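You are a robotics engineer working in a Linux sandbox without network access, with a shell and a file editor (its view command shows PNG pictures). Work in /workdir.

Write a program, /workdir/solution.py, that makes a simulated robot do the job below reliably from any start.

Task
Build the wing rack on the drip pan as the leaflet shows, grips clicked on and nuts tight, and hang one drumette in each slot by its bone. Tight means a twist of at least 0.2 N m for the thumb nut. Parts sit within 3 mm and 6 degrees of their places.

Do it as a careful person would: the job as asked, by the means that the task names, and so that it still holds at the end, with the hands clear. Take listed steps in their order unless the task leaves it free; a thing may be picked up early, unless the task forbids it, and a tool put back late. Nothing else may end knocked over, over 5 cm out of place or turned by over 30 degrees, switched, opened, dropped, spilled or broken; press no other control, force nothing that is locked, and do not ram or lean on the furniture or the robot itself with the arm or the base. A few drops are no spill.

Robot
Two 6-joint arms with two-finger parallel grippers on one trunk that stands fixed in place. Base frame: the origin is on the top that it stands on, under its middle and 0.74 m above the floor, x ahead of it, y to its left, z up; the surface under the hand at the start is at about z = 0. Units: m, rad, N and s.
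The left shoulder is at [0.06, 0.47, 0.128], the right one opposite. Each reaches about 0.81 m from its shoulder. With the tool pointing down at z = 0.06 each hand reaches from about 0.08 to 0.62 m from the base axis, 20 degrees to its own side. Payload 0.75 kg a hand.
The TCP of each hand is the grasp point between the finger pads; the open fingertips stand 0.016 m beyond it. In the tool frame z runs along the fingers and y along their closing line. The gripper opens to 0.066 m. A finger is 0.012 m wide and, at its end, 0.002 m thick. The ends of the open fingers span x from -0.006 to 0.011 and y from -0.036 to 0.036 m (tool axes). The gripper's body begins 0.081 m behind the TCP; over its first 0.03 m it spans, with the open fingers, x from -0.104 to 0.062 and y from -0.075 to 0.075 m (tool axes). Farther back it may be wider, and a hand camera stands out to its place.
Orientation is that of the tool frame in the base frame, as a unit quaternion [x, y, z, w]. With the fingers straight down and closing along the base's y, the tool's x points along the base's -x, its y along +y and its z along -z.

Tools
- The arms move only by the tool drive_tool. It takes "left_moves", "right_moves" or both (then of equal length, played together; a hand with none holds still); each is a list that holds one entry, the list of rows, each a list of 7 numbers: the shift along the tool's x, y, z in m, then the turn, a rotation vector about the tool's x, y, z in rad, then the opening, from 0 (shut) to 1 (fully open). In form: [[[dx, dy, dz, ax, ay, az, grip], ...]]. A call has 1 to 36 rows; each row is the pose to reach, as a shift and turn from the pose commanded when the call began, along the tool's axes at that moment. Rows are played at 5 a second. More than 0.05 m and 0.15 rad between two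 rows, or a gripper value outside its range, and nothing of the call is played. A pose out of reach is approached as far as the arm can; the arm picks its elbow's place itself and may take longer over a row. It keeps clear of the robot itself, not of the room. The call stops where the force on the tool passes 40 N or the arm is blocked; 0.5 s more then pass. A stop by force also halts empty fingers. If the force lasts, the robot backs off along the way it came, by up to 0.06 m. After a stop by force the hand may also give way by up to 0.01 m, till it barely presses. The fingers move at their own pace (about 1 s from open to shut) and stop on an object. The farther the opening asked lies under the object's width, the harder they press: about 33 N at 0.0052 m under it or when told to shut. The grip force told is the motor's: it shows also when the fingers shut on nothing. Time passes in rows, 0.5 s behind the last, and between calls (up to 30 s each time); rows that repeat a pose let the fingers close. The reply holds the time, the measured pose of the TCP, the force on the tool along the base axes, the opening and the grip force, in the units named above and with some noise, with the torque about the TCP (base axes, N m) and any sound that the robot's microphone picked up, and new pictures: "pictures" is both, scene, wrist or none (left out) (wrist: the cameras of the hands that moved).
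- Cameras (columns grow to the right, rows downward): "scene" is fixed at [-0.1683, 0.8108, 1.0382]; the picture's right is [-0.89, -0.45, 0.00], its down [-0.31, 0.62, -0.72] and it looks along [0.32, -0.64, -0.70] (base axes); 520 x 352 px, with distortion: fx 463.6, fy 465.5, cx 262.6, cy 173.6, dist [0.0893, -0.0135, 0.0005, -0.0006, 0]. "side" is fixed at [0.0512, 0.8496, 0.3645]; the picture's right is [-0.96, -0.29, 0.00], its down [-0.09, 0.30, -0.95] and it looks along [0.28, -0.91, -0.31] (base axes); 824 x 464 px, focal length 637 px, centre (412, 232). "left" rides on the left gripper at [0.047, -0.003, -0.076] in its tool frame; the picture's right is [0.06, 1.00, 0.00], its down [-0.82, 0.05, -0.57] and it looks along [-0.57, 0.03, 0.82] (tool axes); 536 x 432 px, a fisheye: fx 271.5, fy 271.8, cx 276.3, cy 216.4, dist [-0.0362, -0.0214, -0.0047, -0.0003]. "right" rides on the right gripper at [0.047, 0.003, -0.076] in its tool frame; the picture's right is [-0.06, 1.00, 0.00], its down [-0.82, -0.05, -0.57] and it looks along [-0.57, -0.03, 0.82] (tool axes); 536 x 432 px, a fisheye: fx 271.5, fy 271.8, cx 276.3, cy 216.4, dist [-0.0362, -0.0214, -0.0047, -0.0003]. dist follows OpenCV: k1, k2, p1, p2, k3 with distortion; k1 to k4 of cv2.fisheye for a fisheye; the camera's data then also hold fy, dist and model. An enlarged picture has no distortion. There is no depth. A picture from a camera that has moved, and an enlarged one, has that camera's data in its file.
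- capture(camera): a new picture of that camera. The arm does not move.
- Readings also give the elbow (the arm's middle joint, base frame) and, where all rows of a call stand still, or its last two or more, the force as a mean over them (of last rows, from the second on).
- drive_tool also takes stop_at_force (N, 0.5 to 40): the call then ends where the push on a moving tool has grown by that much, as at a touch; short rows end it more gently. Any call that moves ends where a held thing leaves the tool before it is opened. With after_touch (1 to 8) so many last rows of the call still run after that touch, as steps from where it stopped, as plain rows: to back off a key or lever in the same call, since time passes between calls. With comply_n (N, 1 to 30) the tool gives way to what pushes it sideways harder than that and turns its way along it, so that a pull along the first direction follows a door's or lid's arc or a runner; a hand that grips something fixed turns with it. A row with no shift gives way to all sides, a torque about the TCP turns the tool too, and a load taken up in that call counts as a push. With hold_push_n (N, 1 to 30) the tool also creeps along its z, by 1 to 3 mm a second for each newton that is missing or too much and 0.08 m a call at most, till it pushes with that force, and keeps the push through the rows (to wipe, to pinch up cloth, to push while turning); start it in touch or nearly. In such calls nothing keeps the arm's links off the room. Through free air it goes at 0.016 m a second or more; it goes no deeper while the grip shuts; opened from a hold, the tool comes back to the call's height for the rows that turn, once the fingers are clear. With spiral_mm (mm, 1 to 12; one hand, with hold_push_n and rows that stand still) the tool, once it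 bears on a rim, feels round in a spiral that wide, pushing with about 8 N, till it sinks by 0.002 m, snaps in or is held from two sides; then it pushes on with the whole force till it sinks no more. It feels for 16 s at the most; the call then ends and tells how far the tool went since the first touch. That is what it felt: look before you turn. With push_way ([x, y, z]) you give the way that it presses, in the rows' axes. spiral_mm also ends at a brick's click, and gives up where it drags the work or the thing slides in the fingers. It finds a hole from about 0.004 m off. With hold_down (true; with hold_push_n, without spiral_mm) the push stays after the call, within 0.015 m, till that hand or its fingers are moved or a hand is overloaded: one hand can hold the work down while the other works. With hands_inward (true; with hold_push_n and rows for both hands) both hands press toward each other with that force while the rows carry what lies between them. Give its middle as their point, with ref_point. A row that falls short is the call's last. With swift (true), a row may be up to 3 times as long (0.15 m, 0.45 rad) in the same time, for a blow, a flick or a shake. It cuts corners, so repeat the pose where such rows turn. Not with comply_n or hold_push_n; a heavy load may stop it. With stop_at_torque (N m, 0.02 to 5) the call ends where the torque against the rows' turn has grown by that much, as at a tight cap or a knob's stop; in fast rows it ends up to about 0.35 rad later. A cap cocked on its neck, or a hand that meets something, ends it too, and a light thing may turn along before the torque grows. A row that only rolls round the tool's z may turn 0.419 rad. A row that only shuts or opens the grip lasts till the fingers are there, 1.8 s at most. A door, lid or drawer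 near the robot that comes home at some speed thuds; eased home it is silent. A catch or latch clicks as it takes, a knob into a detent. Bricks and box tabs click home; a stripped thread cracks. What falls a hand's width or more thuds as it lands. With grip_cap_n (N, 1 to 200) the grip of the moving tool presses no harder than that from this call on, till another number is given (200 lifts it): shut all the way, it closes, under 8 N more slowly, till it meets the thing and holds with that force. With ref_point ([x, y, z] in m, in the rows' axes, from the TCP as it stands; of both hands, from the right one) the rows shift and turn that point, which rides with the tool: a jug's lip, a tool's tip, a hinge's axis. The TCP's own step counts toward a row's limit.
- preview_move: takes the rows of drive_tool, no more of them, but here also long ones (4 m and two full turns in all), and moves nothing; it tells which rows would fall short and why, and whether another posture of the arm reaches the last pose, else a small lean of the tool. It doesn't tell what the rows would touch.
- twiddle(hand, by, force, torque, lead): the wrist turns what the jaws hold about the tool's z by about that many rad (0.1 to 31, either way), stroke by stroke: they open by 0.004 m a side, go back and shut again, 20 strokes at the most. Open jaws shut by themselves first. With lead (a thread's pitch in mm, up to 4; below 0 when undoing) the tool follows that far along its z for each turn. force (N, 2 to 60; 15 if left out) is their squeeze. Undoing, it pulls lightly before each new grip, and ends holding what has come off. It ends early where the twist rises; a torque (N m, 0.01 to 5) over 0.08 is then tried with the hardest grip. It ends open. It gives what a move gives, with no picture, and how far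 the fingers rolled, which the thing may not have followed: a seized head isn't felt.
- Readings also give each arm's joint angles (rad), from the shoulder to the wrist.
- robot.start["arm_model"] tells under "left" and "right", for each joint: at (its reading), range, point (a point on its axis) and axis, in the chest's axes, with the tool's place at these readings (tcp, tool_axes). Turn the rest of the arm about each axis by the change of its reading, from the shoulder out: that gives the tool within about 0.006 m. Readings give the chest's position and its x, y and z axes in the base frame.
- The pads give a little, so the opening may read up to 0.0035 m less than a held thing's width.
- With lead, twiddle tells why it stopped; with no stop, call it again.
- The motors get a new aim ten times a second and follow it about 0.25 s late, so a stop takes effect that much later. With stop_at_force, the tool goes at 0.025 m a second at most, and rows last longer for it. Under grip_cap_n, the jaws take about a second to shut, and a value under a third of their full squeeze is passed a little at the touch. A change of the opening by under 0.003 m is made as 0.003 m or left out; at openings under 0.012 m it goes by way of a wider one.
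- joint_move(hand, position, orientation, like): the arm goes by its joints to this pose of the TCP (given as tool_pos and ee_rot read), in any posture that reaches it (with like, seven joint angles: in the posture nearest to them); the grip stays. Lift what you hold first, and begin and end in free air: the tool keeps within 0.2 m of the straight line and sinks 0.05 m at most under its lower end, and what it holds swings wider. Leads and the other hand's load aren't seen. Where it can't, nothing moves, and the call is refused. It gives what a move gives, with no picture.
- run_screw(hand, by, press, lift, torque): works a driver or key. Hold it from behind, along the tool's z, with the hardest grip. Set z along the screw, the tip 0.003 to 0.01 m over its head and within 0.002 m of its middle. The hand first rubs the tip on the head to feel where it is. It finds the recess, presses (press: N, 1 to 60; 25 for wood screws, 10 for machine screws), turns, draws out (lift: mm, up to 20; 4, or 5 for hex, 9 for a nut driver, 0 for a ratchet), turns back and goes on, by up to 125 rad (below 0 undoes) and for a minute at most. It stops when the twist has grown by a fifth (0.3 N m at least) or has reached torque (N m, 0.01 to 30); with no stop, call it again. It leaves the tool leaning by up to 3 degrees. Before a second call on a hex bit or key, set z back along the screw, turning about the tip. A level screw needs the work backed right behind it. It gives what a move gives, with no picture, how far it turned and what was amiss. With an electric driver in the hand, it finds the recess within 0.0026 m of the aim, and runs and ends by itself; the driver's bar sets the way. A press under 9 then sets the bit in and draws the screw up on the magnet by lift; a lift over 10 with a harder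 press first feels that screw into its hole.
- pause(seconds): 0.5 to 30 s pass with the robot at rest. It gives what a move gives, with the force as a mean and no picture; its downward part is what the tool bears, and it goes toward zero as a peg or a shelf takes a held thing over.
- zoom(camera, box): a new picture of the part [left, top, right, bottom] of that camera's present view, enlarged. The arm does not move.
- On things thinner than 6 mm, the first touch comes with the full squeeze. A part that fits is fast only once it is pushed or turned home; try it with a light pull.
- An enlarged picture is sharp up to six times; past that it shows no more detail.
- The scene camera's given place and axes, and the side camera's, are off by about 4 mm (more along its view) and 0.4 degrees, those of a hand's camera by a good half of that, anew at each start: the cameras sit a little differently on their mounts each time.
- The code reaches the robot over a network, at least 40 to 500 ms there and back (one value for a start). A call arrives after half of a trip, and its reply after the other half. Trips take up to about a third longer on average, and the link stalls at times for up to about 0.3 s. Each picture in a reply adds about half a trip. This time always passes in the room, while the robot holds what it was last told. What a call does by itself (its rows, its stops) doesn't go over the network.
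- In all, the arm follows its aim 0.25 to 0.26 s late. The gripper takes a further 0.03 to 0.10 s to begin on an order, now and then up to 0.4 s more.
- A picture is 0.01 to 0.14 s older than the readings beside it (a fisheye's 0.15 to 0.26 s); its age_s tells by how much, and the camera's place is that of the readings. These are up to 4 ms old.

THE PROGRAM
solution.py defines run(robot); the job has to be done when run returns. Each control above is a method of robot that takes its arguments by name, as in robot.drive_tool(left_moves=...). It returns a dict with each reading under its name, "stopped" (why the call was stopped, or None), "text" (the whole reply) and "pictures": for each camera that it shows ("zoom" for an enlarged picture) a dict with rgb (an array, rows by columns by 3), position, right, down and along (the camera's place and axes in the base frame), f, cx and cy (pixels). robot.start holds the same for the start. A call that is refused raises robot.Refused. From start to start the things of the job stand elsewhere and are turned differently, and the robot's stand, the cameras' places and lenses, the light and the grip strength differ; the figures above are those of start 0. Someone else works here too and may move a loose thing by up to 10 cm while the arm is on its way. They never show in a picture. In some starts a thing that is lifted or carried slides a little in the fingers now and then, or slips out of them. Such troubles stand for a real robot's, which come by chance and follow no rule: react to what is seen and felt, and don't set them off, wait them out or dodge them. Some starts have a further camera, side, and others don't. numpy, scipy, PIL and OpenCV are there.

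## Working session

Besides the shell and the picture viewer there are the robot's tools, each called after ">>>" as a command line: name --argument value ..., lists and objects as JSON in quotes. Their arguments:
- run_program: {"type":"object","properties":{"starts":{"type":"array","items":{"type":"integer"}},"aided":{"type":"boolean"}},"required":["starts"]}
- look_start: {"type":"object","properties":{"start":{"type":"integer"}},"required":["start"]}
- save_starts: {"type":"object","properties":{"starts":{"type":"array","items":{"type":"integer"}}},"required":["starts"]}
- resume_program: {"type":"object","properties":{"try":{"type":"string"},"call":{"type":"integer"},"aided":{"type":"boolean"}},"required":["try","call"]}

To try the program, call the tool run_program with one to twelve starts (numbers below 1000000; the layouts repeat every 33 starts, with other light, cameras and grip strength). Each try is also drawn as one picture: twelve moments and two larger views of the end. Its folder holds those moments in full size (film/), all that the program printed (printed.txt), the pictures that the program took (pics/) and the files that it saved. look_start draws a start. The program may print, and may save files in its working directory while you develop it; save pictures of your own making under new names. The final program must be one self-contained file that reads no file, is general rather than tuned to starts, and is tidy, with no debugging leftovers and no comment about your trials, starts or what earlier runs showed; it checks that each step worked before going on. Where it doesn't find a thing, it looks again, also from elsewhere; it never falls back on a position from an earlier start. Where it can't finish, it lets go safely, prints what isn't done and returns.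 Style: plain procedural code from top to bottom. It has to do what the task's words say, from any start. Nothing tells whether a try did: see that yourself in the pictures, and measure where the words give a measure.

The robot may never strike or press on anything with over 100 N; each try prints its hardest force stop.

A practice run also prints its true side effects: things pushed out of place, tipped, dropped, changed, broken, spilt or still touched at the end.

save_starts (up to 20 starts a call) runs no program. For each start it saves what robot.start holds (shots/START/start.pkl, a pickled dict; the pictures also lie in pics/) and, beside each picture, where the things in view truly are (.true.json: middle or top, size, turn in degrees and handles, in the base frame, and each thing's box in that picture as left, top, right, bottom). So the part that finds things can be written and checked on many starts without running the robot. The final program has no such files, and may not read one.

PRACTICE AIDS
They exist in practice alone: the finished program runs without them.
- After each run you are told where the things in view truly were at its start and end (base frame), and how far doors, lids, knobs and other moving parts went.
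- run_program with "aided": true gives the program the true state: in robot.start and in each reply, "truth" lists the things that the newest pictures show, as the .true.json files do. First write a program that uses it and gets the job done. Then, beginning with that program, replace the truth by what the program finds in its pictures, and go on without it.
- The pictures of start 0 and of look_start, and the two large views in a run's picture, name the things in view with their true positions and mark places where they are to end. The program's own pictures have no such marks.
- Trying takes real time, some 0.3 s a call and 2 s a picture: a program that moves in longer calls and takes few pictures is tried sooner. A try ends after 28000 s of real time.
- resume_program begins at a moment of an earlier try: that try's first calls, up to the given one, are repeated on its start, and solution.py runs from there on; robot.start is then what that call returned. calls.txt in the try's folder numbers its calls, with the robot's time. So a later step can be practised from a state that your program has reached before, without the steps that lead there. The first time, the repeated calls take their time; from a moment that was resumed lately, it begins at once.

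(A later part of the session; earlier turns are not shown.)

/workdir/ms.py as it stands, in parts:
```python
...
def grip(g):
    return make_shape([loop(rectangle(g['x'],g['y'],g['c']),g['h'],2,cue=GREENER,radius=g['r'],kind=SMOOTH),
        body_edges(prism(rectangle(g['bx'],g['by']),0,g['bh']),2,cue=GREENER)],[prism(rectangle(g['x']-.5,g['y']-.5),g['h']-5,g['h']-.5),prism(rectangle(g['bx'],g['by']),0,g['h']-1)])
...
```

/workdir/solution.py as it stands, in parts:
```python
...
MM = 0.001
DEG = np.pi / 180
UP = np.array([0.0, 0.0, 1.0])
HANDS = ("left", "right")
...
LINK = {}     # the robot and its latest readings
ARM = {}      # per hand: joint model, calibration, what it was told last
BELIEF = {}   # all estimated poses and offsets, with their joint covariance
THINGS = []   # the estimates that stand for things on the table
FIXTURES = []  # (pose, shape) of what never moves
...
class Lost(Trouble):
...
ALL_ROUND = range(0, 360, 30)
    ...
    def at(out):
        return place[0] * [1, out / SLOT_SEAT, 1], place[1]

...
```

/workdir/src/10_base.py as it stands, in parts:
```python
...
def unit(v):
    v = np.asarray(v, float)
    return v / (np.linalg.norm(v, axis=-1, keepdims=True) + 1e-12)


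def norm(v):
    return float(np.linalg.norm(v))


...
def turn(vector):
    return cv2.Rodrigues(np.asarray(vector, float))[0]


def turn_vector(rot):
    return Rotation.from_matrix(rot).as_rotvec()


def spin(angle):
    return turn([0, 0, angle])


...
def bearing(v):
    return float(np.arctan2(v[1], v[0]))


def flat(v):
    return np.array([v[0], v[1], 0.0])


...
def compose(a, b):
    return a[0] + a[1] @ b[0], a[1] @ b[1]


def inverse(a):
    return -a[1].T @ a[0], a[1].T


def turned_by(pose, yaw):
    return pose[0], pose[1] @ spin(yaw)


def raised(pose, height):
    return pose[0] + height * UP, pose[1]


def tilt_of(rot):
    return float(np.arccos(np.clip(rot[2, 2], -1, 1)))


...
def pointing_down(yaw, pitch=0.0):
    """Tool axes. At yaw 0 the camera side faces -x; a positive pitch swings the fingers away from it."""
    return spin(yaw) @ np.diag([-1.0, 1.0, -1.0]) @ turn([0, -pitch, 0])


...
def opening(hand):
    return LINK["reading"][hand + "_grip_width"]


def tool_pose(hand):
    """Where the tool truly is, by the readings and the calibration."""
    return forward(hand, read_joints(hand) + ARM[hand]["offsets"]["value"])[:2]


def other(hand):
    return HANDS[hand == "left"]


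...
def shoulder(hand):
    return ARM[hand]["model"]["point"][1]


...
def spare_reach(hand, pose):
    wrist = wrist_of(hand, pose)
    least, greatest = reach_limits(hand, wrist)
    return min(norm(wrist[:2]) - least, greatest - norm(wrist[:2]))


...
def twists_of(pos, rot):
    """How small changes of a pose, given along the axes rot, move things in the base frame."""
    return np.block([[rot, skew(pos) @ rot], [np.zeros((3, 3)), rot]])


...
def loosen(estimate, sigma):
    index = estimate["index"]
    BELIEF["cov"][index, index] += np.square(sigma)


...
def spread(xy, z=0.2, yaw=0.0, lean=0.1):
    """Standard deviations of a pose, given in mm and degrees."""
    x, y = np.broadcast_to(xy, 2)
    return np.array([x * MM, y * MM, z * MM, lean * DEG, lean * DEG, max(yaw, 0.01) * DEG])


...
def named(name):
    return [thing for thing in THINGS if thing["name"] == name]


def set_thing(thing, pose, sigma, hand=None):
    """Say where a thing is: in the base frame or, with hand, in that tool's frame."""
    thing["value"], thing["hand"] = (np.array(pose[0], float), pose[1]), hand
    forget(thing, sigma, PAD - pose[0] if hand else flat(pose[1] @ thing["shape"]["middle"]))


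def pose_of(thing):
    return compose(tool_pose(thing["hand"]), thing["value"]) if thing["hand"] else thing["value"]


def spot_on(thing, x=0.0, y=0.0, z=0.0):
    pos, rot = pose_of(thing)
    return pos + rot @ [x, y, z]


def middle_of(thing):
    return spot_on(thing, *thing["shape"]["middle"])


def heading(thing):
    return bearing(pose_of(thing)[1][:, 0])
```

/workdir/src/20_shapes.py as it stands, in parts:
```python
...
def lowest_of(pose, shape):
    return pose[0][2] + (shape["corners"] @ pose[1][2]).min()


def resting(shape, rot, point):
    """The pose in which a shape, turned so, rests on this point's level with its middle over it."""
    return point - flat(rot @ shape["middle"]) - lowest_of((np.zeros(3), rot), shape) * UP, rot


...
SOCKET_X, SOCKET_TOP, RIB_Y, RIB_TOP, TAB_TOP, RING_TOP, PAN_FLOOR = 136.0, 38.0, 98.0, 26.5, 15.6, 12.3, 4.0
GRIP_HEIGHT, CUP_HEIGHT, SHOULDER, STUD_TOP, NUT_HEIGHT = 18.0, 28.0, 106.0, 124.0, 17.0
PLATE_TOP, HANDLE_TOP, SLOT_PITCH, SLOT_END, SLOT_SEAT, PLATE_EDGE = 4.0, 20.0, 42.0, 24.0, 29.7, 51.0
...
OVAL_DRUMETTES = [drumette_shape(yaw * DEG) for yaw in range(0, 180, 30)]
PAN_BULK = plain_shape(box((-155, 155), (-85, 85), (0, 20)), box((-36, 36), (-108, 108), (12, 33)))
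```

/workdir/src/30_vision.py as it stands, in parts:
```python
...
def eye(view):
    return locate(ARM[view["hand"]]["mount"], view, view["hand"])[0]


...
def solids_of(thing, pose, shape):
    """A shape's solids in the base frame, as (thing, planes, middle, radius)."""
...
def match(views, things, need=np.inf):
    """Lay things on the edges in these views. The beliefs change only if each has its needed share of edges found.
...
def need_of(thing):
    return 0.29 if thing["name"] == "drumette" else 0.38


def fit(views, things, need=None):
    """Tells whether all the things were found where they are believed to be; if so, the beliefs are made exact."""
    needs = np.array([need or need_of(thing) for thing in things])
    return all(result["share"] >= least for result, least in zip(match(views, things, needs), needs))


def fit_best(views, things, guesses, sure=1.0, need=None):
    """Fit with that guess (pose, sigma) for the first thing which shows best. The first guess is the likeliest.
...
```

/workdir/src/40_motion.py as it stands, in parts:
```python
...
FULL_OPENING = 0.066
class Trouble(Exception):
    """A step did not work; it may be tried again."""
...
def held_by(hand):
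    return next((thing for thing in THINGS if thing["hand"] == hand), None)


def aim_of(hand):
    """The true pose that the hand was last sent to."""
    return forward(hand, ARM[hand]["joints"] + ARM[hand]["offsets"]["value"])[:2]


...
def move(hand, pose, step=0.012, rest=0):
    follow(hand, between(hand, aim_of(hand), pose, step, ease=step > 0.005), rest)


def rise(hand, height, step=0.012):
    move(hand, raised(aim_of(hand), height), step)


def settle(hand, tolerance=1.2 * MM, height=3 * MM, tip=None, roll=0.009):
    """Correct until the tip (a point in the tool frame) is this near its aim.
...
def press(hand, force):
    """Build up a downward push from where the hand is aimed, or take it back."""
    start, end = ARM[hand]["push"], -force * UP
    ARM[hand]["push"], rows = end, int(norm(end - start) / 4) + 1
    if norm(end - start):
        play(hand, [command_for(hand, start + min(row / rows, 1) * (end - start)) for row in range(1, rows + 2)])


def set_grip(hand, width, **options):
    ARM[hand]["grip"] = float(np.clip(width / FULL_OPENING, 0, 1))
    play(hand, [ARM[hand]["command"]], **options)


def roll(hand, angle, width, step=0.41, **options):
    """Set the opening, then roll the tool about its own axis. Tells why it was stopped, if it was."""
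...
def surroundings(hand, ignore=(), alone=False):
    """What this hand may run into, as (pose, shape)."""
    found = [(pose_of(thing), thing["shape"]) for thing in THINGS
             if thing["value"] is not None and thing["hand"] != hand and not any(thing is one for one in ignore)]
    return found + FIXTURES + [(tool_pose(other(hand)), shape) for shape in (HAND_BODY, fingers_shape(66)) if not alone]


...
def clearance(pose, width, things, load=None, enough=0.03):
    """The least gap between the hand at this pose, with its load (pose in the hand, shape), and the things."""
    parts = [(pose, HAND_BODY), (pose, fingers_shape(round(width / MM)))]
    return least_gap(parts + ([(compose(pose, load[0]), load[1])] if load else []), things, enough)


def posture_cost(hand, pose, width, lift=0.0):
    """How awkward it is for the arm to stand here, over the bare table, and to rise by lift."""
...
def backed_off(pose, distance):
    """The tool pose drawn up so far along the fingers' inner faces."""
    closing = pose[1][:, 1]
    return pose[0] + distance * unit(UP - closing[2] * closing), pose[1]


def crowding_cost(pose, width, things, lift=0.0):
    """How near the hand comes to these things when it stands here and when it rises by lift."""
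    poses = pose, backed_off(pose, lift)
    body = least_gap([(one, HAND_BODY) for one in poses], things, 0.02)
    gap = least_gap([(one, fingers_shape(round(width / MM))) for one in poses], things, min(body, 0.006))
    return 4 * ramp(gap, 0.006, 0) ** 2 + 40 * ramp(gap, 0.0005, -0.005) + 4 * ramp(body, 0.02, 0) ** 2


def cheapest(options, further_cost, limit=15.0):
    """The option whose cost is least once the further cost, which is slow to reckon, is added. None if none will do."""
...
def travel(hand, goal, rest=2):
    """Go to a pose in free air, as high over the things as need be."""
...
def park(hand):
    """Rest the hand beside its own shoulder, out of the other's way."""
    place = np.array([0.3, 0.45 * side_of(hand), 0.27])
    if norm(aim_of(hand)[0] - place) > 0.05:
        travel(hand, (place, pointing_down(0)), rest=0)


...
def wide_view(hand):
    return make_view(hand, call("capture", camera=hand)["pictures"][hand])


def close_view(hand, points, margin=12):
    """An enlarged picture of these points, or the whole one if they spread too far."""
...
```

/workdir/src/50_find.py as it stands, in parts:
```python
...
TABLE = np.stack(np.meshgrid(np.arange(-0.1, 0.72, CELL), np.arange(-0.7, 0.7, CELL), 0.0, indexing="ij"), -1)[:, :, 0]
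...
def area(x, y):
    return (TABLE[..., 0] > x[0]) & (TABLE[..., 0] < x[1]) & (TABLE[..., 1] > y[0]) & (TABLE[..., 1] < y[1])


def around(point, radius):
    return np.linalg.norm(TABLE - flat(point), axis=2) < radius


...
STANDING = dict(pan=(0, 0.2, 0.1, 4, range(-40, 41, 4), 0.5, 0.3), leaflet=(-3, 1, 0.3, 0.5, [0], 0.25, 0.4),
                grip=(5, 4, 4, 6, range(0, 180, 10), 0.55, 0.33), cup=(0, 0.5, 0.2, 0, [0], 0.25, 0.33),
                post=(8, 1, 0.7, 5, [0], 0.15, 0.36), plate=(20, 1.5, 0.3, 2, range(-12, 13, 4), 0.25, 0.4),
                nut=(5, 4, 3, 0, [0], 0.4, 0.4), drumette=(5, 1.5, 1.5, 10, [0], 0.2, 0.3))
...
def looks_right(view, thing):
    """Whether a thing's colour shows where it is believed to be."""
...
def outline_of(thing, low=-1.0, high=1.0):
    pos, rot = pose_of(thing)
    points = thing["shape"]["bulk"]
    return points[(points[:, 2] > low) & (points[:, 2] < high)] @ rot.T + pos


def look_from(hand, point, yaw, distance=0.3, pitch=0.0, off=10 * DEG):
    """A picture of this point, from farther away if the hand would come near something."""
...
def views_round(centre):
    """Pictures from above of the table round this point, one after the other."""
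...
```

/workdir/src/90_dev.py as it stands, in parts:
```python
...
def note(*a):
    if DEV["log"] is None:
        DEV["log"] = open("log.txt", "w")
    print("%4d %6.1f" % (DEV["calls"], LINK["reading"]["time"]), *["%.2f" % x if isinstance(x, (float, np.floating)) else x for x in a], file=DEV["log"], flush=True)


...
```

```bash
cd /workdir && cat > src/60_handle.py <<'EOF'
# ---------------------------------------------------------------- choosing a grasp

def hold(height, inset, width, openings, yaws, pitches=range(-30, 41, 10), best=0, ahead=3, offsets=(0,), roll=0, cost=0.0):
    """Ways to take a kind, as tool poses in its frame: this height on it lies so far behind the fingertips (mm, degrees)."""
    grasps = []
    for yaw, pitch, offset, wide in product(yaws, pitches, offsets, openings):
        rot = turn([roll * DEG, 0, 0]) @ pointing_down(yaw * DEG, pitch * DEG)
        pos = (np.array([offset, 0, height]) - rot @ [ahead, 0, 16 - inset]) * MM
        grasps.append(dict(pose=(pos, rot), width=width * MM, opening=wide * MM, release=openings[-1] * MM,
                           cost=cost + 0.2 * (pitch < 0) + abs(pitch - best) / 50 + abs(offset) / 20 + (openings[0] - wide) / 8))
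    return grasps


ENDS, SIDES, ANY_PITCH = (0, 180), (0, 90, 180, 270), range(-180, 180, 10)
# the grasps with which each kind is fitted
GRASPS = dict(grip=hold(11, 6.5, 18, (34, 25), ENDS, range(-30, 31, 10)),
              cup=hold(21, 9, 45, (62, 54), ALL_ROUND),
              post=hold(72, 15, 16, (34,), SIDES, best=10),
              plate=hold(13, 7, 6, (24,), ENDS, (0, 10, 20)),
              nut=hold(11.5, 7, 26.2, (42, 35), ALL_ROUND, (0,), ahead=0.5),
              drumette=hold(75.7, 10.5, 18, (38, 29), ALL_ROUND, best=10),
              pan=hold(9, 3, 56.2, (66,), ALL_ROUND, (0, 10, 20)))
# the grasps with which a thing that lies badly is set on a better spot
SPARE_GRASPS = dict(grip=hold(11, 6.5, 18, (34, 25), ENDS, offsets=(0, -20, 20))
                    + hold(14.5, 4, 18, (34, 25), ENDS, offsets=(0, -20, 20), cost=1)
                    + [grasp for roll in (90, -90) for grasp in hold(9, 1, 18, (32, 24), ENDS, offsets=(0, -20, 20), roll=roll)],
                    cup=hold(18, 7, 45, (62, 54), ALL_ROUND, ANY_PITCH),
                    post=hold(72, 5, 16, (34,), SIDES, ANY_PITCH),
                    plate=[],
                    nut=hold(11.5, 6, 26.2, (42, 35), ALL_ROUND, ANY_PITCH) + hold(13.5, 3, 26.2, (42, 35), ALL_ROUND, cost=1),
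                    drumette=hold(75.7, 4.5, 18, (38, 29), ALL_ROUND, ANY_PITCH))
# the yaws at which each kind looks the same
SYMMETRY = dict(grip=ENDS, cup=ALL_ROUND, post=SIDES, plate=ENDS, nut=ALL_ROUND, drumette=ALL_ROUND)
# the leans (about x and y, in degrees) from which a kind falls back on its foot
RIGHTING = dict(grip=((40, 0), (-40, 0)), cup=((0, 15), (0, 30)), nut=((0, 10), (0, 20)))


def plan_move(thing, start, goals, grasps, lift, suits=None):
    """The hand, grasp and goal that take a thing from start most easily, or None. Goals are (pose, cost)."""
    ignore = [one for one in THINGS if one is thing or one["seat"] and thing["name"] == "pan"]
    things, known, options = {hand: surroundings(hand, ignore, alone=True) for hand in HANDS}, {}, []

    def cost_of(hand, pose, width, crowding=False):
        key = hand, width, crowding, (np.r_[pose[0] * 10, pose[1].ravel()].round(3) + 0.0).tobytes()
        if key not in known:
            known[key] = crowding_cost(pose, width, things[hand], lift) if crowding else posture_cost(hand, pose, width, lift)
        return known[key]

    for hand, grasp in product(HANDS, grasps):
        first = compose(start, grasp["pose"])
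        if first[1][2, 2] < -0.4 and abs(first[1][2, 1]) < 0.5:
            failed = sum(plan["hand"] == hand and norm(plan["grasp"]["pose"][1] - grasp["pose"][1]) < 0.4 for plan in thing["failed"])
            cost = grasp["cost"] + cost_of(hand, first, grasp["opening"]) + 2 * failed
            for goal, extra in goals if cost < np.inf else ():
                last = compose(goal, grasp["pose"])
                if suits is None or suits(last):
                    options.append(dict(cost=cost + extra + cost_of(hand, last, grasp["release"]), thing=thing, hand=hand,
                                        grasp=grasp, goal=goal, goals=goals, place=None, first=first, last=last))
    return cheapest(options, lambda plan: cost_of(plan["hand"], plan["first"], plan["grasp"]["opening"], True)
                    + cost_of(plan["hand"], plan["last"], plan["grasp"]["release"], True))


def free_spots(thing):
    """Points well apart on the bare table where there is room for a thing and the fingers round it."""
    if thing["name"] == "plate":
        return [thing["home"][0]]
    points = TABLE[::6, ::6][area((0.08, 0.46), (-0.42, 0.42))[::6, ::6]]
    placed = [(one["value"], PAN_BULK if one["name"] == "pan" else one["shape"]) for one in THINGS
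              if one is not thing and one["value"] is not None and not one["hand"]]
    room = np.min([((points + 0.005 * UP) @ planes[:, :3].T + planes[:, 3]).max(1)
                   for pose, shape in placed + FIXTURES for _, planes, _, _ in solids_of(None, pose, shape)], axis=0)
    spots = []
    for k in np.argsort(-room):
        if room[k] > 0.02 + np.abs(thing["shape"]["bulk"][:, :2]).max() and all(norm(points[k] - spot) > 0.08 for spot in spots):
            spots.append(points[k])
    return spots


def resting_goals(thing, spots):
    """The (pose, cost) in which a thing may be let go on these (point, cost) so that it comes to stand upright."""
    leans = [(0, 0), *(RIGHTING.get(thing["name"], ()) if tilt_of(pose_of(thing)[1]) > 40 * DEG else ())]
    yaws = heading(thing) + np.array(ENDS if thing["name"] == "plate" else ALL_ROUND) * DEG
    return [(resting(thing["shape"], spin(yaw) @ turn(np.array([*lean, 0]) * DEG), point), cost + norm(lean) / 15)
            for (point, cost), yaw, lean in product(spots, yaws, leans)]


# ---------------------------------------------------------------- taking things up and setting them down

IN_HAND = np.array([0.8 * MM, 0.5 * MM, 0.8 * MM, 0.7 * DEG, 1.0 * DEG, 0.7 * DEG])
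SLIPPED = np.array([4 * MM, 0.5 * MM, 4 * MM, 1 * DEG, 8 * DEG, 1.5 * DEG])


def refit(views, things, guesses, need=None):
    """As fit_best; a drumette first gets the oval shape that suits these views best."""
    def share(shape):
        thing["shape"] = shape
        return match(views, [thing])[0]["share"]

    thing = things[0]
    if thing["name"] == "drumette":
        set_thing(thing, *guesses[0], thing["hand"])
        thing["shape"] = max(OVAL_DRUMETTES, key=share)
    return fit_best(views, things, guesses, need_of(thing) + 0.06, need)


def guesses_in_hand(thing):
    """A held thing is where it was, or it has slid or pivoted between the pads."""
    pos, rot = thing["value"]
    pivots = [turn([0, angle * DEG, 0]) for angle in (15, -15, 30, -30)]
    shifts = np.array([(0, 0, 7), (0, 0, 13), (7, 0, 0), (-7, 0, 0)]) * MM
    poses = [(pos, rot)] + [(pos + shift, rot) for shift in shifts] + [(PAD + pivot @ (pos - PAD), pivot @ rot) for pivot in pivots]
    return [((pos, rot), IN_HAND)] + [(pose, SLIPPED) for pose in poses]


def top_of(thing):
    return outline_of(thing)[:, 2].max()


def hover(hand, thing, grasp):
    """Go to where the open fingers stand well over a thing."""
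    park(other(hand))
    ARM[hand]["grip"] = max(grasp["opening"] / FULL_OPENING, 0.8)
    pose = compose(pose_of(thing), grasp["pose"])
    travel(hand, backed_off(pose, top_of(thing) - pose[0][2] + 0.05))


def examine(hand, thing):
    """See from close by exactly how a thing stands."""
    pose, (_, z, _, turned) = thing["value"], STANDING[thing["name"]][:4]
    views = [wide_view(hand) if thing["name"] in ("plate", "pan") else close_view(hand, outline_of(thing), 22)]
    if thing["name"] == "pan":
        carry_along(3)
        seen = fit(views, [thing], 0.3)
        carry_along()
    else:
        seen = refit(views, [thing], [(pose, spread(4, min(z, 1.2), max(turned, 3), lean)) for lean in (0.4, 2.5)])
    if not seen or norm(thing["value"][0] - pose[0]) > 0.015 or not looks_right(views[0], thing):
        raise lose(thing)


def seize(hand, thing, grasp):
    """Come down on a thing and shut the fingers on it."""
    pose = compose(pose_of(thing), grasp["pose"])
    ARM[hand]["grip"] = grasp["opening"] / FULL_OPENING
    move(hand, backed_off(pose, min(top_of(thing) - pose[0][2] + 0.02, 0.03)))
    settle(hand, 1.5 * MM)
    move(hand, pose, 0.005)
    miss = settle(hand, 0.9 * MM, 1.5 * MM)
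    pos, rot = compose(inverse(tool_pose(hand)), pose_of(thing))
    set_grip(hand, 0, grip_cap_n=200)
    note("take", thing["name"], "miss", miss * 1000, "width", opening(hand) * 1000, "force", LINK["reading"][hand + "_gripper_force"], "moved", (tool_pose(hand)[0] - pose[0]) * 1000)
    if not grasp["width"] - 0.005 < opening(hand) < grasp["width"] + 0.003:
        set_grip(hand, grasp["opening"])
        move(hand, backed_off(pose, top_of(thing) - pose[0][2] + 0.04))
        raise Trouble(f"the fingers missed the {thing['name']}") if thing["seat"] else lose(thing)
    centred, square_on = inverse(grasp["pose"])
    pitched = turn(turn_vector(rot @ square_on.T) * [0, 1, 0])
    set_thing(thing, ([pos[0], centred[1], pos[2]], pitched @ square_on), IN_HAND, hand)
    thing["width"] = opening(hand)


def take(plan):
    hand, thing = plan["hand"], plan["thing"]
    thing["plan"] = plan
    thing["failed"].append(plan)
    hover(hand, thing, plan["grasp"])
    examine(hand, thing)
    seize(hand, thing, plan["grasp"])


def tool_for(thing, goal):
    return compose(goal, inverse(thing["value"]))


def let_go(hand):
    """Open a little and draw the hand clear. A thing that has entered its place counts as seated, till it is looked at."""
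    thing = held_by(hand)
    thing["seat"] = thing["plan"]["place"] if engaged(thing) else None
    set_thing(thing, pose_of(thing), spread(1.5, 1, 1.5, 1))
    press(hand, 0)
    set_grip(hand, thing["plan"]["grasp"]["release"])
    pos, rot = aim_of(hand)
    if abs(rot[2, 1]) > 0.6:
        move(hand, (pos - 0.03 * unit(flat(rot[:, 2])), rot), 0.006)
    move(hand, backed_off(aim_of(hand), max(top_of(thing) - pos[2], 0) + 0.045))
    ARM[hand]["grip"] = 1.0


def put_away(hand, goals=()):
    """Set the held thing down at the easiest of these (pose, cost) or on any free spot; upright, if that can be done."""
    thing = held_by(hand)
    width, things, spots = thing["plan"]["grasp"]["release"], surroundings(hand, alone=True), free_spots(thing)
    goals = [*goals, *resting_goals(thing, [(spot, 6) for spot in spots])]
    for look in (True, False):
        poses = [(tool_for(thing, goal), cost) for goal, cost in goals]
        for spot, yaw in product(spots, ALL_ROUND):
            pos, rot = tool_for(thing, resting(thing["shape"], pointing_down(yaw * DEG) @ thing["value"][1], spot))
            poses.append((raised((pos, rot), max(0.02 - pos[2], 0)), 20))
        best = cheapest([dict(pose=pose, cost=cost + posture_cost(hand, pose, width, 0.02)) for pose, cost in poses],
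                        lambda option: crowding_cost(option["pose"], width, things, 0.02), np.inf)
        if not best:
            raise Trouble(f"there is no room to set the {thing['name']} down")
        note("put away", thing["name"], best["cost"], best["pose"][0] * 1000, "tool", best["pose"][1][:, 2] * 10)
        travel(hand, raised(best["pose"], 0.02))
        if look:
            refit([close_view(hand, outline_of(thing), 40)], [thing], guesses_in_hand(thing), 0.3)
    move(hand, raised(best["pose"], 0.004), 0.008)
    settle(hand, 1.5 * MM, 2 * MM)
    rise(hand, -0.004, 0.003)
    press(hand, 2)
    note("   low", lowest_of(pose_of(thing), thing["shape"]) * 1000, LINK["reading"][hand + "_ft_force"])
    let_go(hand)
    thing["inspected"] = False


# ---------------------------------------------------------------- places on the pan

# how far a fitted part may stand from its drawn place
SEAT_PLAY = dict(grip=spread(0.7, 0.5, 1, 1), cup=spread(0.7, 0.5, 0, 0.2), post=spread(0.25, 0.6, 0.7, 0.5),
                 plate=spread(1, 0.7, 0.4, 0.3), nut=spread(1, 1, 0, 0.5), drumette=spread(2, 1.5, 0, 3))
# how high over its place each kind enters it
DEPTH = dict(grip=(RIB_TOP - TAB_TOP) * MM, cup=(RING_TOP - PAN_FLOOR) * MM, post=(SOCKET_TOP - PAN_FLOOR) * MM,
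             plate=(STUD_TOP - SHOULDER) * MM, nut=(STUD_TOP - SHOULDER - PLATE_TOP) * MM, drumette=18 * MM)


def seat(x=0.0, y=0.0, z=0.0):
    """A place on the pan, in mm."""
    return np.array([x, y, z]) * MM, np.eye(3)


def seat_pose(place):
    return compose(named("pan")[0]["value"], place)


def seated(name):
    return [thing for thing in named(name) if thing["seat"]]


def occupant(name, place):
    return next((thing for thing in seated(name) if norm(thing["seat"][0] - place[0]) < MM), None)


def carry_along(shift=0.0):
    """Allow for a shift of the pan by so many mm, and put the fitted parts where that leaves them."""
    pan, cov = named("pan")[0], BELIEF["cov"]
    loosen(pan, spread(shift, 0.02 * shift, shift / 3, 0.01 * shift))
    for thing in THINGS:
        if thing["seat"] and not thing["hand"]:
            thing["value"] = seat_pose(thing["seat"])
            lever = twists_of(pan["value"][0] - thing["value"][0], np.eye(3))
            cov[thing["index"], :] = lever @ cov[pan["index"], :]
            cov[:, thing["index"]] = cov[:, pan["index"]] @ lever.T
            loosen(thing, SEAT_PLAY[thing["name"]])


def bearers(name, place):
    """The parts that this kind rests on, or that show best where those are."""
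    if name == "nut":
        return [post for post in seated("post") if norm(flat(post["seat"][0] - place[0])) < 0.01] + seated("plate")
    return seated("plate") if name == "drumette" else (seated("post") if name == "plate" else []) + named("pan")


def target(name, place):
    """The pose of a place, as the parts that bear it truly stand."""
    parts = bearers(name, place)
    base = parts[-1]
    pos, rot = compose(base["value"], compose(inverse(base["seat"]), place) if base["seat"] else place)
    tips = sorted((spot_on(post, z=STUD_TOP * MM) for post in parts[:-1]), key=lambda tip: tip[0])
    if len(tips) == 2:
        rot = spin(bearing(tips[1] - tips[0]) - heading(base)) @ rot
    return (flat(np.mean(tips, axis=0)) + pos * UP if tips else pos), rot


def off_target(thing, place):
    """How far a thing is from a place, along the pan's axes."""
    return (pose_of(thing)[0] - target(thing["name"], place)[0]) @ named("pan")[0]["value"][1]


def engaged(thing):
    """Whether a thing has entered the place that it is meant for."""
    place = thing["plan"]["place"]
    return bool(place) and norm(off_target(thing, place)[:2]) < 0.015 and off_target(thing, place)[2] < DEPTH[thing["name"]] - 0.003


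def find_pan():
    """Find the pan anew, and with it all that is fitted to it."""
    pan, views = named("pan")[0], []
    pose = flat(pan["value"][0]), spin(heading(pan))
    for view in views_round(pose[0]):
        views.append(view)
        set_thing(pan, pose, spread(1))
        carry_along(10)
        if not fit(views[-2:], [pan] + seated("plate"), 0.33) and (len(views) < 3 or spot([pan], views, around(pose[0], 0.15))):
            set_thing(pan, pose, spread(10))
        else:
            pan["lost"] = False
            return carry_along()
    raise Trouble("the pan is not to be seen")


def side_views(hand):
    """Both ends of the rack, seen from beside it."""
    views = []
    for x in (-90, 90):
        middle = seat_pose(seat(x, 0, 90))[0]
        views.append(look_from(hand, middle, bearing(middle - shoulder(hand)), 0.29, 35 * DEG, 20 * DEG))
        views += [close_view(hand, np.vstack([outline_of(post, low=0.07), spot_on(post, z=0.15)]), 25) for post in seated("post")]
    return views


def sight(thing, place, views, shift=4):
    """See exactly how the held thing and its place stand."""
    parts = bearers(thing["name"], place)
    carry_along(shift)
    if not fit(views, parts[-1:], 0.3):
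        raise lose(named("pan")[0])
    carry_along(0.5)
    if not refit(views, [thing, *parts], guesses_in_hand(thing), 0.3):
        raise Trouble(f"the {thing['name']} does not show between the fingers")


def take_aim(hand, thing, place, height):
    """Hold the thing at this height over a place, and look at both."""
    name = thing["name"]
    pos, rot = raised(tool_for(thing, target(name, place)), height)
    if name == "plate":
        travel(hand, (pos, rot))
        views = [wide_view(hand)] + side_views(other(hand))
    elif name == "drumette":
        travel(hand, (pos, rot))
        views = [wide_view(hand), close_view(hand, outline_of(thing), 40)]
    else:
        travel(hand, (pos - 0.015 * unit(flat(rot[:, 0])), rot))
        patch = seat_pose(place)[0] + DEPTH[name] * UP + 0.02 * np.array([[1, 1, 0], [1, -1, 0], [-1, 1, 0], [-1, -1, 0]])
        views = [wide_view(hand), close_view(hand, np.vstack([outline_of(thing, high=0.03), patch]))]
    sight(thing, place, views)
    if spare_reach(hand, tool_for(thing, target(name, place))) < -0.002:
        raise Trouble(f"the {name} cannot be brought to its place as it is held")


def bring(hand, thing, place, height, step, rest=0):
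    """Move the held thing straight to this height over a place. Tells how high over it the thing then is."""
    move(hand, raised(tool_for(thing, target(thing["name"], place)), height), step, rest)
    return off_target(thing, place)[2]


def dip(hand, thing, place):
    """Bring the held thing down on the mouth of its place. Tells whether it went in."""
    depth = DEPTH[thing["name"]]
    press(hand, 0)
    bring(hand, thing, place, depth + 0.005, 0.006)
    miss = settle(hand, 0.6 * MM, 2 * MM, thing["value"][0], 0.003 if thing["name"] == "plate" else 0.009)
    if bring(hand, thing, place, depth - 0.006, 0.003, rest=1) > depth - 0.003:
        note("   first", off_target(thing, place) * 1000)
        press(hand, 4)
    note("enter", thing["name"], "miss", miss * 1000, "off", off_target(thing, place) * 1000, "depth", depth * 1000, "turn", turn_vector(pose_of(thing)[1] @ target(thing["name"], place)[1].T) / DEG)
    return engaged(thing)


def lower_into(hand, thing, place, force, stop=0.0, short=0.003):
    """Lower the held thing into its place, down to the height stop or at most short of it, and press it there."""
    depth = DEPTH[thing["name"]]
    for _ in range(3):
        take_aim(hand, thing, place, depth + 0.018)
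        if any(dip(hand, thing, place) for _ in range(2)):
            height, aim = off_target(thing, place)[2], depth
            while aim > stop and height < aim + 0.006:
                aim = max(height - 0.009, stop)
                height = bring(hand, thing, place, aim, 0.004)
                note("   sink", off_target(thing, place) * 1000)
            press(hand, force)
            note("home", thing["name"], "off", off_target(thing, place) * 1000, LINK["reading"][hand + "_ft_force"])
            if off_target(thing, place)[2] < stop + short:
                return
        press(hand, 0)
        bring(hand, thing, place, depth + 0.012, 0.005)
    raise Trouble(f"the {thing['name']} does not go into its place")


def look_at_place(thing):
    """Find a seated thing at its place, from over it and if need be from other sides."""
    name, hand, place = thing["name"], thing["plan"]["hand"], thing["seat"]
    support, turned = bearers(name, place)[-1:], STANDING[name][3] / 2
    carry_along()
    hover(hand, thing, thing["plan"]["grasp"])
    for swing in (0, 0.9, -0.9):
        middle = flat(middle_of(thing)) + top_of(thing) * UP
        views = [look_from(hand, middle, bearing(middle - shoulder(hand)) + swing, 0.19, 15 * DEG, 5 * DEG) if swing else wide_view(hand)]
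        carry_along(8 if swing else 4)
        if name != "plate":
            fit(views, support, 0.3)
            views.append(close_view(hand, outline_of(thing), 25))
        pose = target(name, place)
        guesses = [(pose, spread(3, 0.8 if name == "drumette" else 2, turned, 1.5)), (raised(pose, DEPTH[name] / 3), spread(5, 5, turned, 4))]
        if refit(views, [thing] + support * (name != "plate"), guesses, 0.3) and (name == "drumette" or looks_right(views[0], thing)):
            note("seated", name, off_target(thing, place) * 1000, "lean", turn_vector(thing["value"][1] @ pose[1].T) / DEG)
            return
    raise lose(thing)
EOF
cat > src/70_job.py <<'EOF'
# ---------------------------------------------------------------- fitting each kind

PLATE_FOOT = PAN_FLOOR + SHOULDER
RACK_TOP = PLATE_FOOT + PLATE_TOP
HANGING = RACK_TOP - 68.3
THREAD, THREAD_PITCH = 6 * MM, 1 * MM


def click_on(hand, grip, place):
    LINK["heard"] = ""
    lower_into(hand, grip, place, 24)
    for force in (32, 38):
        if "snap" not in LINK["heard"]:
            press(hand, force)
    grip["clicked"] = "snap" in LINK["heard"]


def set_in_ring(hand, cup, place):
    lower_into(hand, cup, place, 4)


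def plug_in(hand, post, place):
    lower_into(hand, post, place, 12, short=0.022)


def lay_on_posts(hand, plate, place):
    lower_into(hand, plate, place, 5)


def twist_on(hand):
    return LINK["reading"][hand + "_wrist_torque"][2]


def run_down(hand, nut, angle, step, force):
    """Turn the nut on its stud by about this angle, stroke by stroke. Tells whether it got snug."""
    grasp, things = nut["plan"]["grasp"], surroundings(hand, [one for one in THINGS if one["seat"]])
    width, pose = grasp["width"] + 0.012, compose(raised(target("nut", nut["plan"]["place"]), off_target(nut, nut["plan"]["place"])[2]), grasp["pose"])
    half = next((half for half in np.arange(1.4, 0.6, -0.1) if abs(ARM[hand]["joints"][5]) + half < 2.95 and all(
        clearance(turned_by(pose, way * half), width, things) > 0.012 for way in (1, -1))), 0.6)
    for stroke in range(int(angle / (2 * half)) + 1):
        roll(hand, -2 * half if stroke else -half, width)
        move(hand, turned_by(raised(pose, -min(stroke * half / np.pi * THREAD_PITCH, off_target_height(nut, pose))), -half), 0.005)
        miss = settle(hand, 1.5 * MM, 3 * MM, roll=0.05)
        stopped = roll(hand, 2 * half, 0, step, grip_cap_n=force, stop_at_torque=0.2)
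        note("   stroke", half, miss * 1000, (tool_pose(hand)[0] - aim_of(hand)[0]) * 1000, twist_on(hand), opening(hand) * 1000)
        if stopped:
            return "torque" in stopped
    return False
EOF
```

```text
(no output)
```

```bash
cd /workdir && ls shots/0 shots/0/pics 2>/dev/null | head -30; f=$(ls shots/0/*scene*.true.json shots/0/pics/*scene*.true.json 2>/dev/null | head -1); python - "$f" <<'EOF'
import json,sys
d=json.load(open(sys.argv[1]))
s=json.dumps(d)
print(s[:1500])
EOF
ls runs/030_start0 | grep -v -e view_ -e fit -e state | head -20; grep -h -e "hang" -e "seated drum" runs/02[89]*/log.txt runs/030*/log.txt | cut -c1-150 | tail -14
```

```text
shots/0:
pics
start.pkl

shots/0/pics:
000_left.json
000_left.png
000_left.true.json
000_right.json
000_right.png
000_right.true.json
000_scene.json
000_scene.png
000_scene.true.json
000_side.json
000_side.png
000_side.true.json
{"time_s": 0.0, "things": [{"name": "drip pan", "centre": [0.373, -0.04, 0.019], "size": [0.216, 0.31, 0.038], "yaw": -90.0, "tilt": 0, "foot_top_z": [0.0, 0.038], "box": [172, 159, 284, 221]}, {"name": "steam cup", "centre": [0.094, -0.151, 0.014], "size": [0.045, 0.045, 0.028], "yaw": -116.0, "tilt": 0, "foot_top_z": [0.0, 0.028], "box": [317, 182, 333, 199]}, {"name": "rack post", "centre": [0.416, -0.235, 0.07], "size": [0.016, 0.016, 0.124], "yaw": -93.0, "tilt": 0, "foot_top_z": [0.008, 0.132], "box": [242, 115, 249, 143]}, {"name": "rack post", "centre": [0.504, -0.24, 0.07], "size": [0.016, 0.016, 0.124], "yaw": -93.0, "tilt": 0, "foot_top_z": [0.008, 0.132]}, {"name": "slotted rack plate", "centre": [0.321, 0.145, 0.03], "size": [0.102, 0.298, 0.02], "yaw": -90.0, "tilt": 0, "foot_top_z": [0.02, 0.04], "box": [157, 201, 266, 265]}, {"name": "glazed drumette", "centre":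 [0.192, 0.358, 0.047], "size": [0.036, 0.036, 0.084], "yaw": 104.0, "tilt": 0, "foot_top_z": [0.005, 0.089], "box": [203, 296, 219, 321]}, {"name": "glazed drumette", "centre": [0.207, 0.298, 0.047], "size": [0.036, 0.036, 0.084], "yaw": 171.0, "tilt": 0, "foot_top_z": [0.005, 0.089], "box": [211, 274, 218, 299]}, {"name": "glazed drumette", "centre": [0.256, 0.374, 0.047], "size": [0.036, 0.036, 0.084], "yaw": -122.0, "tilt": 0, "foot_top_z": [0.005, 0.089], "box": [177, 290, 193, 316]}, {"name": "glazed drumette", "centre": [0.272, 0.314, 0.047], "size": [0.036, 0.036, 0.084], "yaw": -55.0, "tilt": 0
calls.txt
film
film.png
log.txt
pics
printed.txt
replies.pkl
solution.py
 598 1008.0 hang miss [-0.3 -0.5  0. ] in [-1.3  1.3  8.4] [-2.8, 5.2, -0.6]
 599 1009.1 hang down [-1.   1.  -0.3] [2.4, -2.8, 5.5]
 607 1017.0 seated drumette [-1.8  0.4  1.7] lean [ 0.5 -0.1  1.8]
 626 1047.2 hang miss [ 0.3 -0.5 -0.5] in [-0.7  1.6  8.4] [-1.3, 5.2, -1.9]
 627 1048.2 hang down [-0.6  0.4  2.2] [1.1, -0.9, 0.1]
 632 1052.5 seated drumette [ 0.3 -2.8 -1. ] lean [-1.4 -1.1 -2.1]
 659 1090.8 hang miss [ 0.3  0.2 -0.2] in [0.5 1.3 7.7] [-0.3, 5.1, -1.5]
 660 1091.8 hang down [-0.  -0.2 -0.3] [0.3, -2.9, 3.8]
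 668 1101.4 seated drumette [-0.7  1.2  0.3] lean [ 0.4 -0.5 -8.9]
 685 1131.0 hang miss [-0.2 -0.1 -0. ] in [ 0.2 -0.4  7.2] [-2.6, -3.1, -2.1]
 686 1132.0 hang down [0.4 0.7 2.2] [0.5, -0.8, 0.3]
 697 1144.5 seated drumette [ 0.4 -0.9 -4.1] lean [-1.   0.1  3.5]
```

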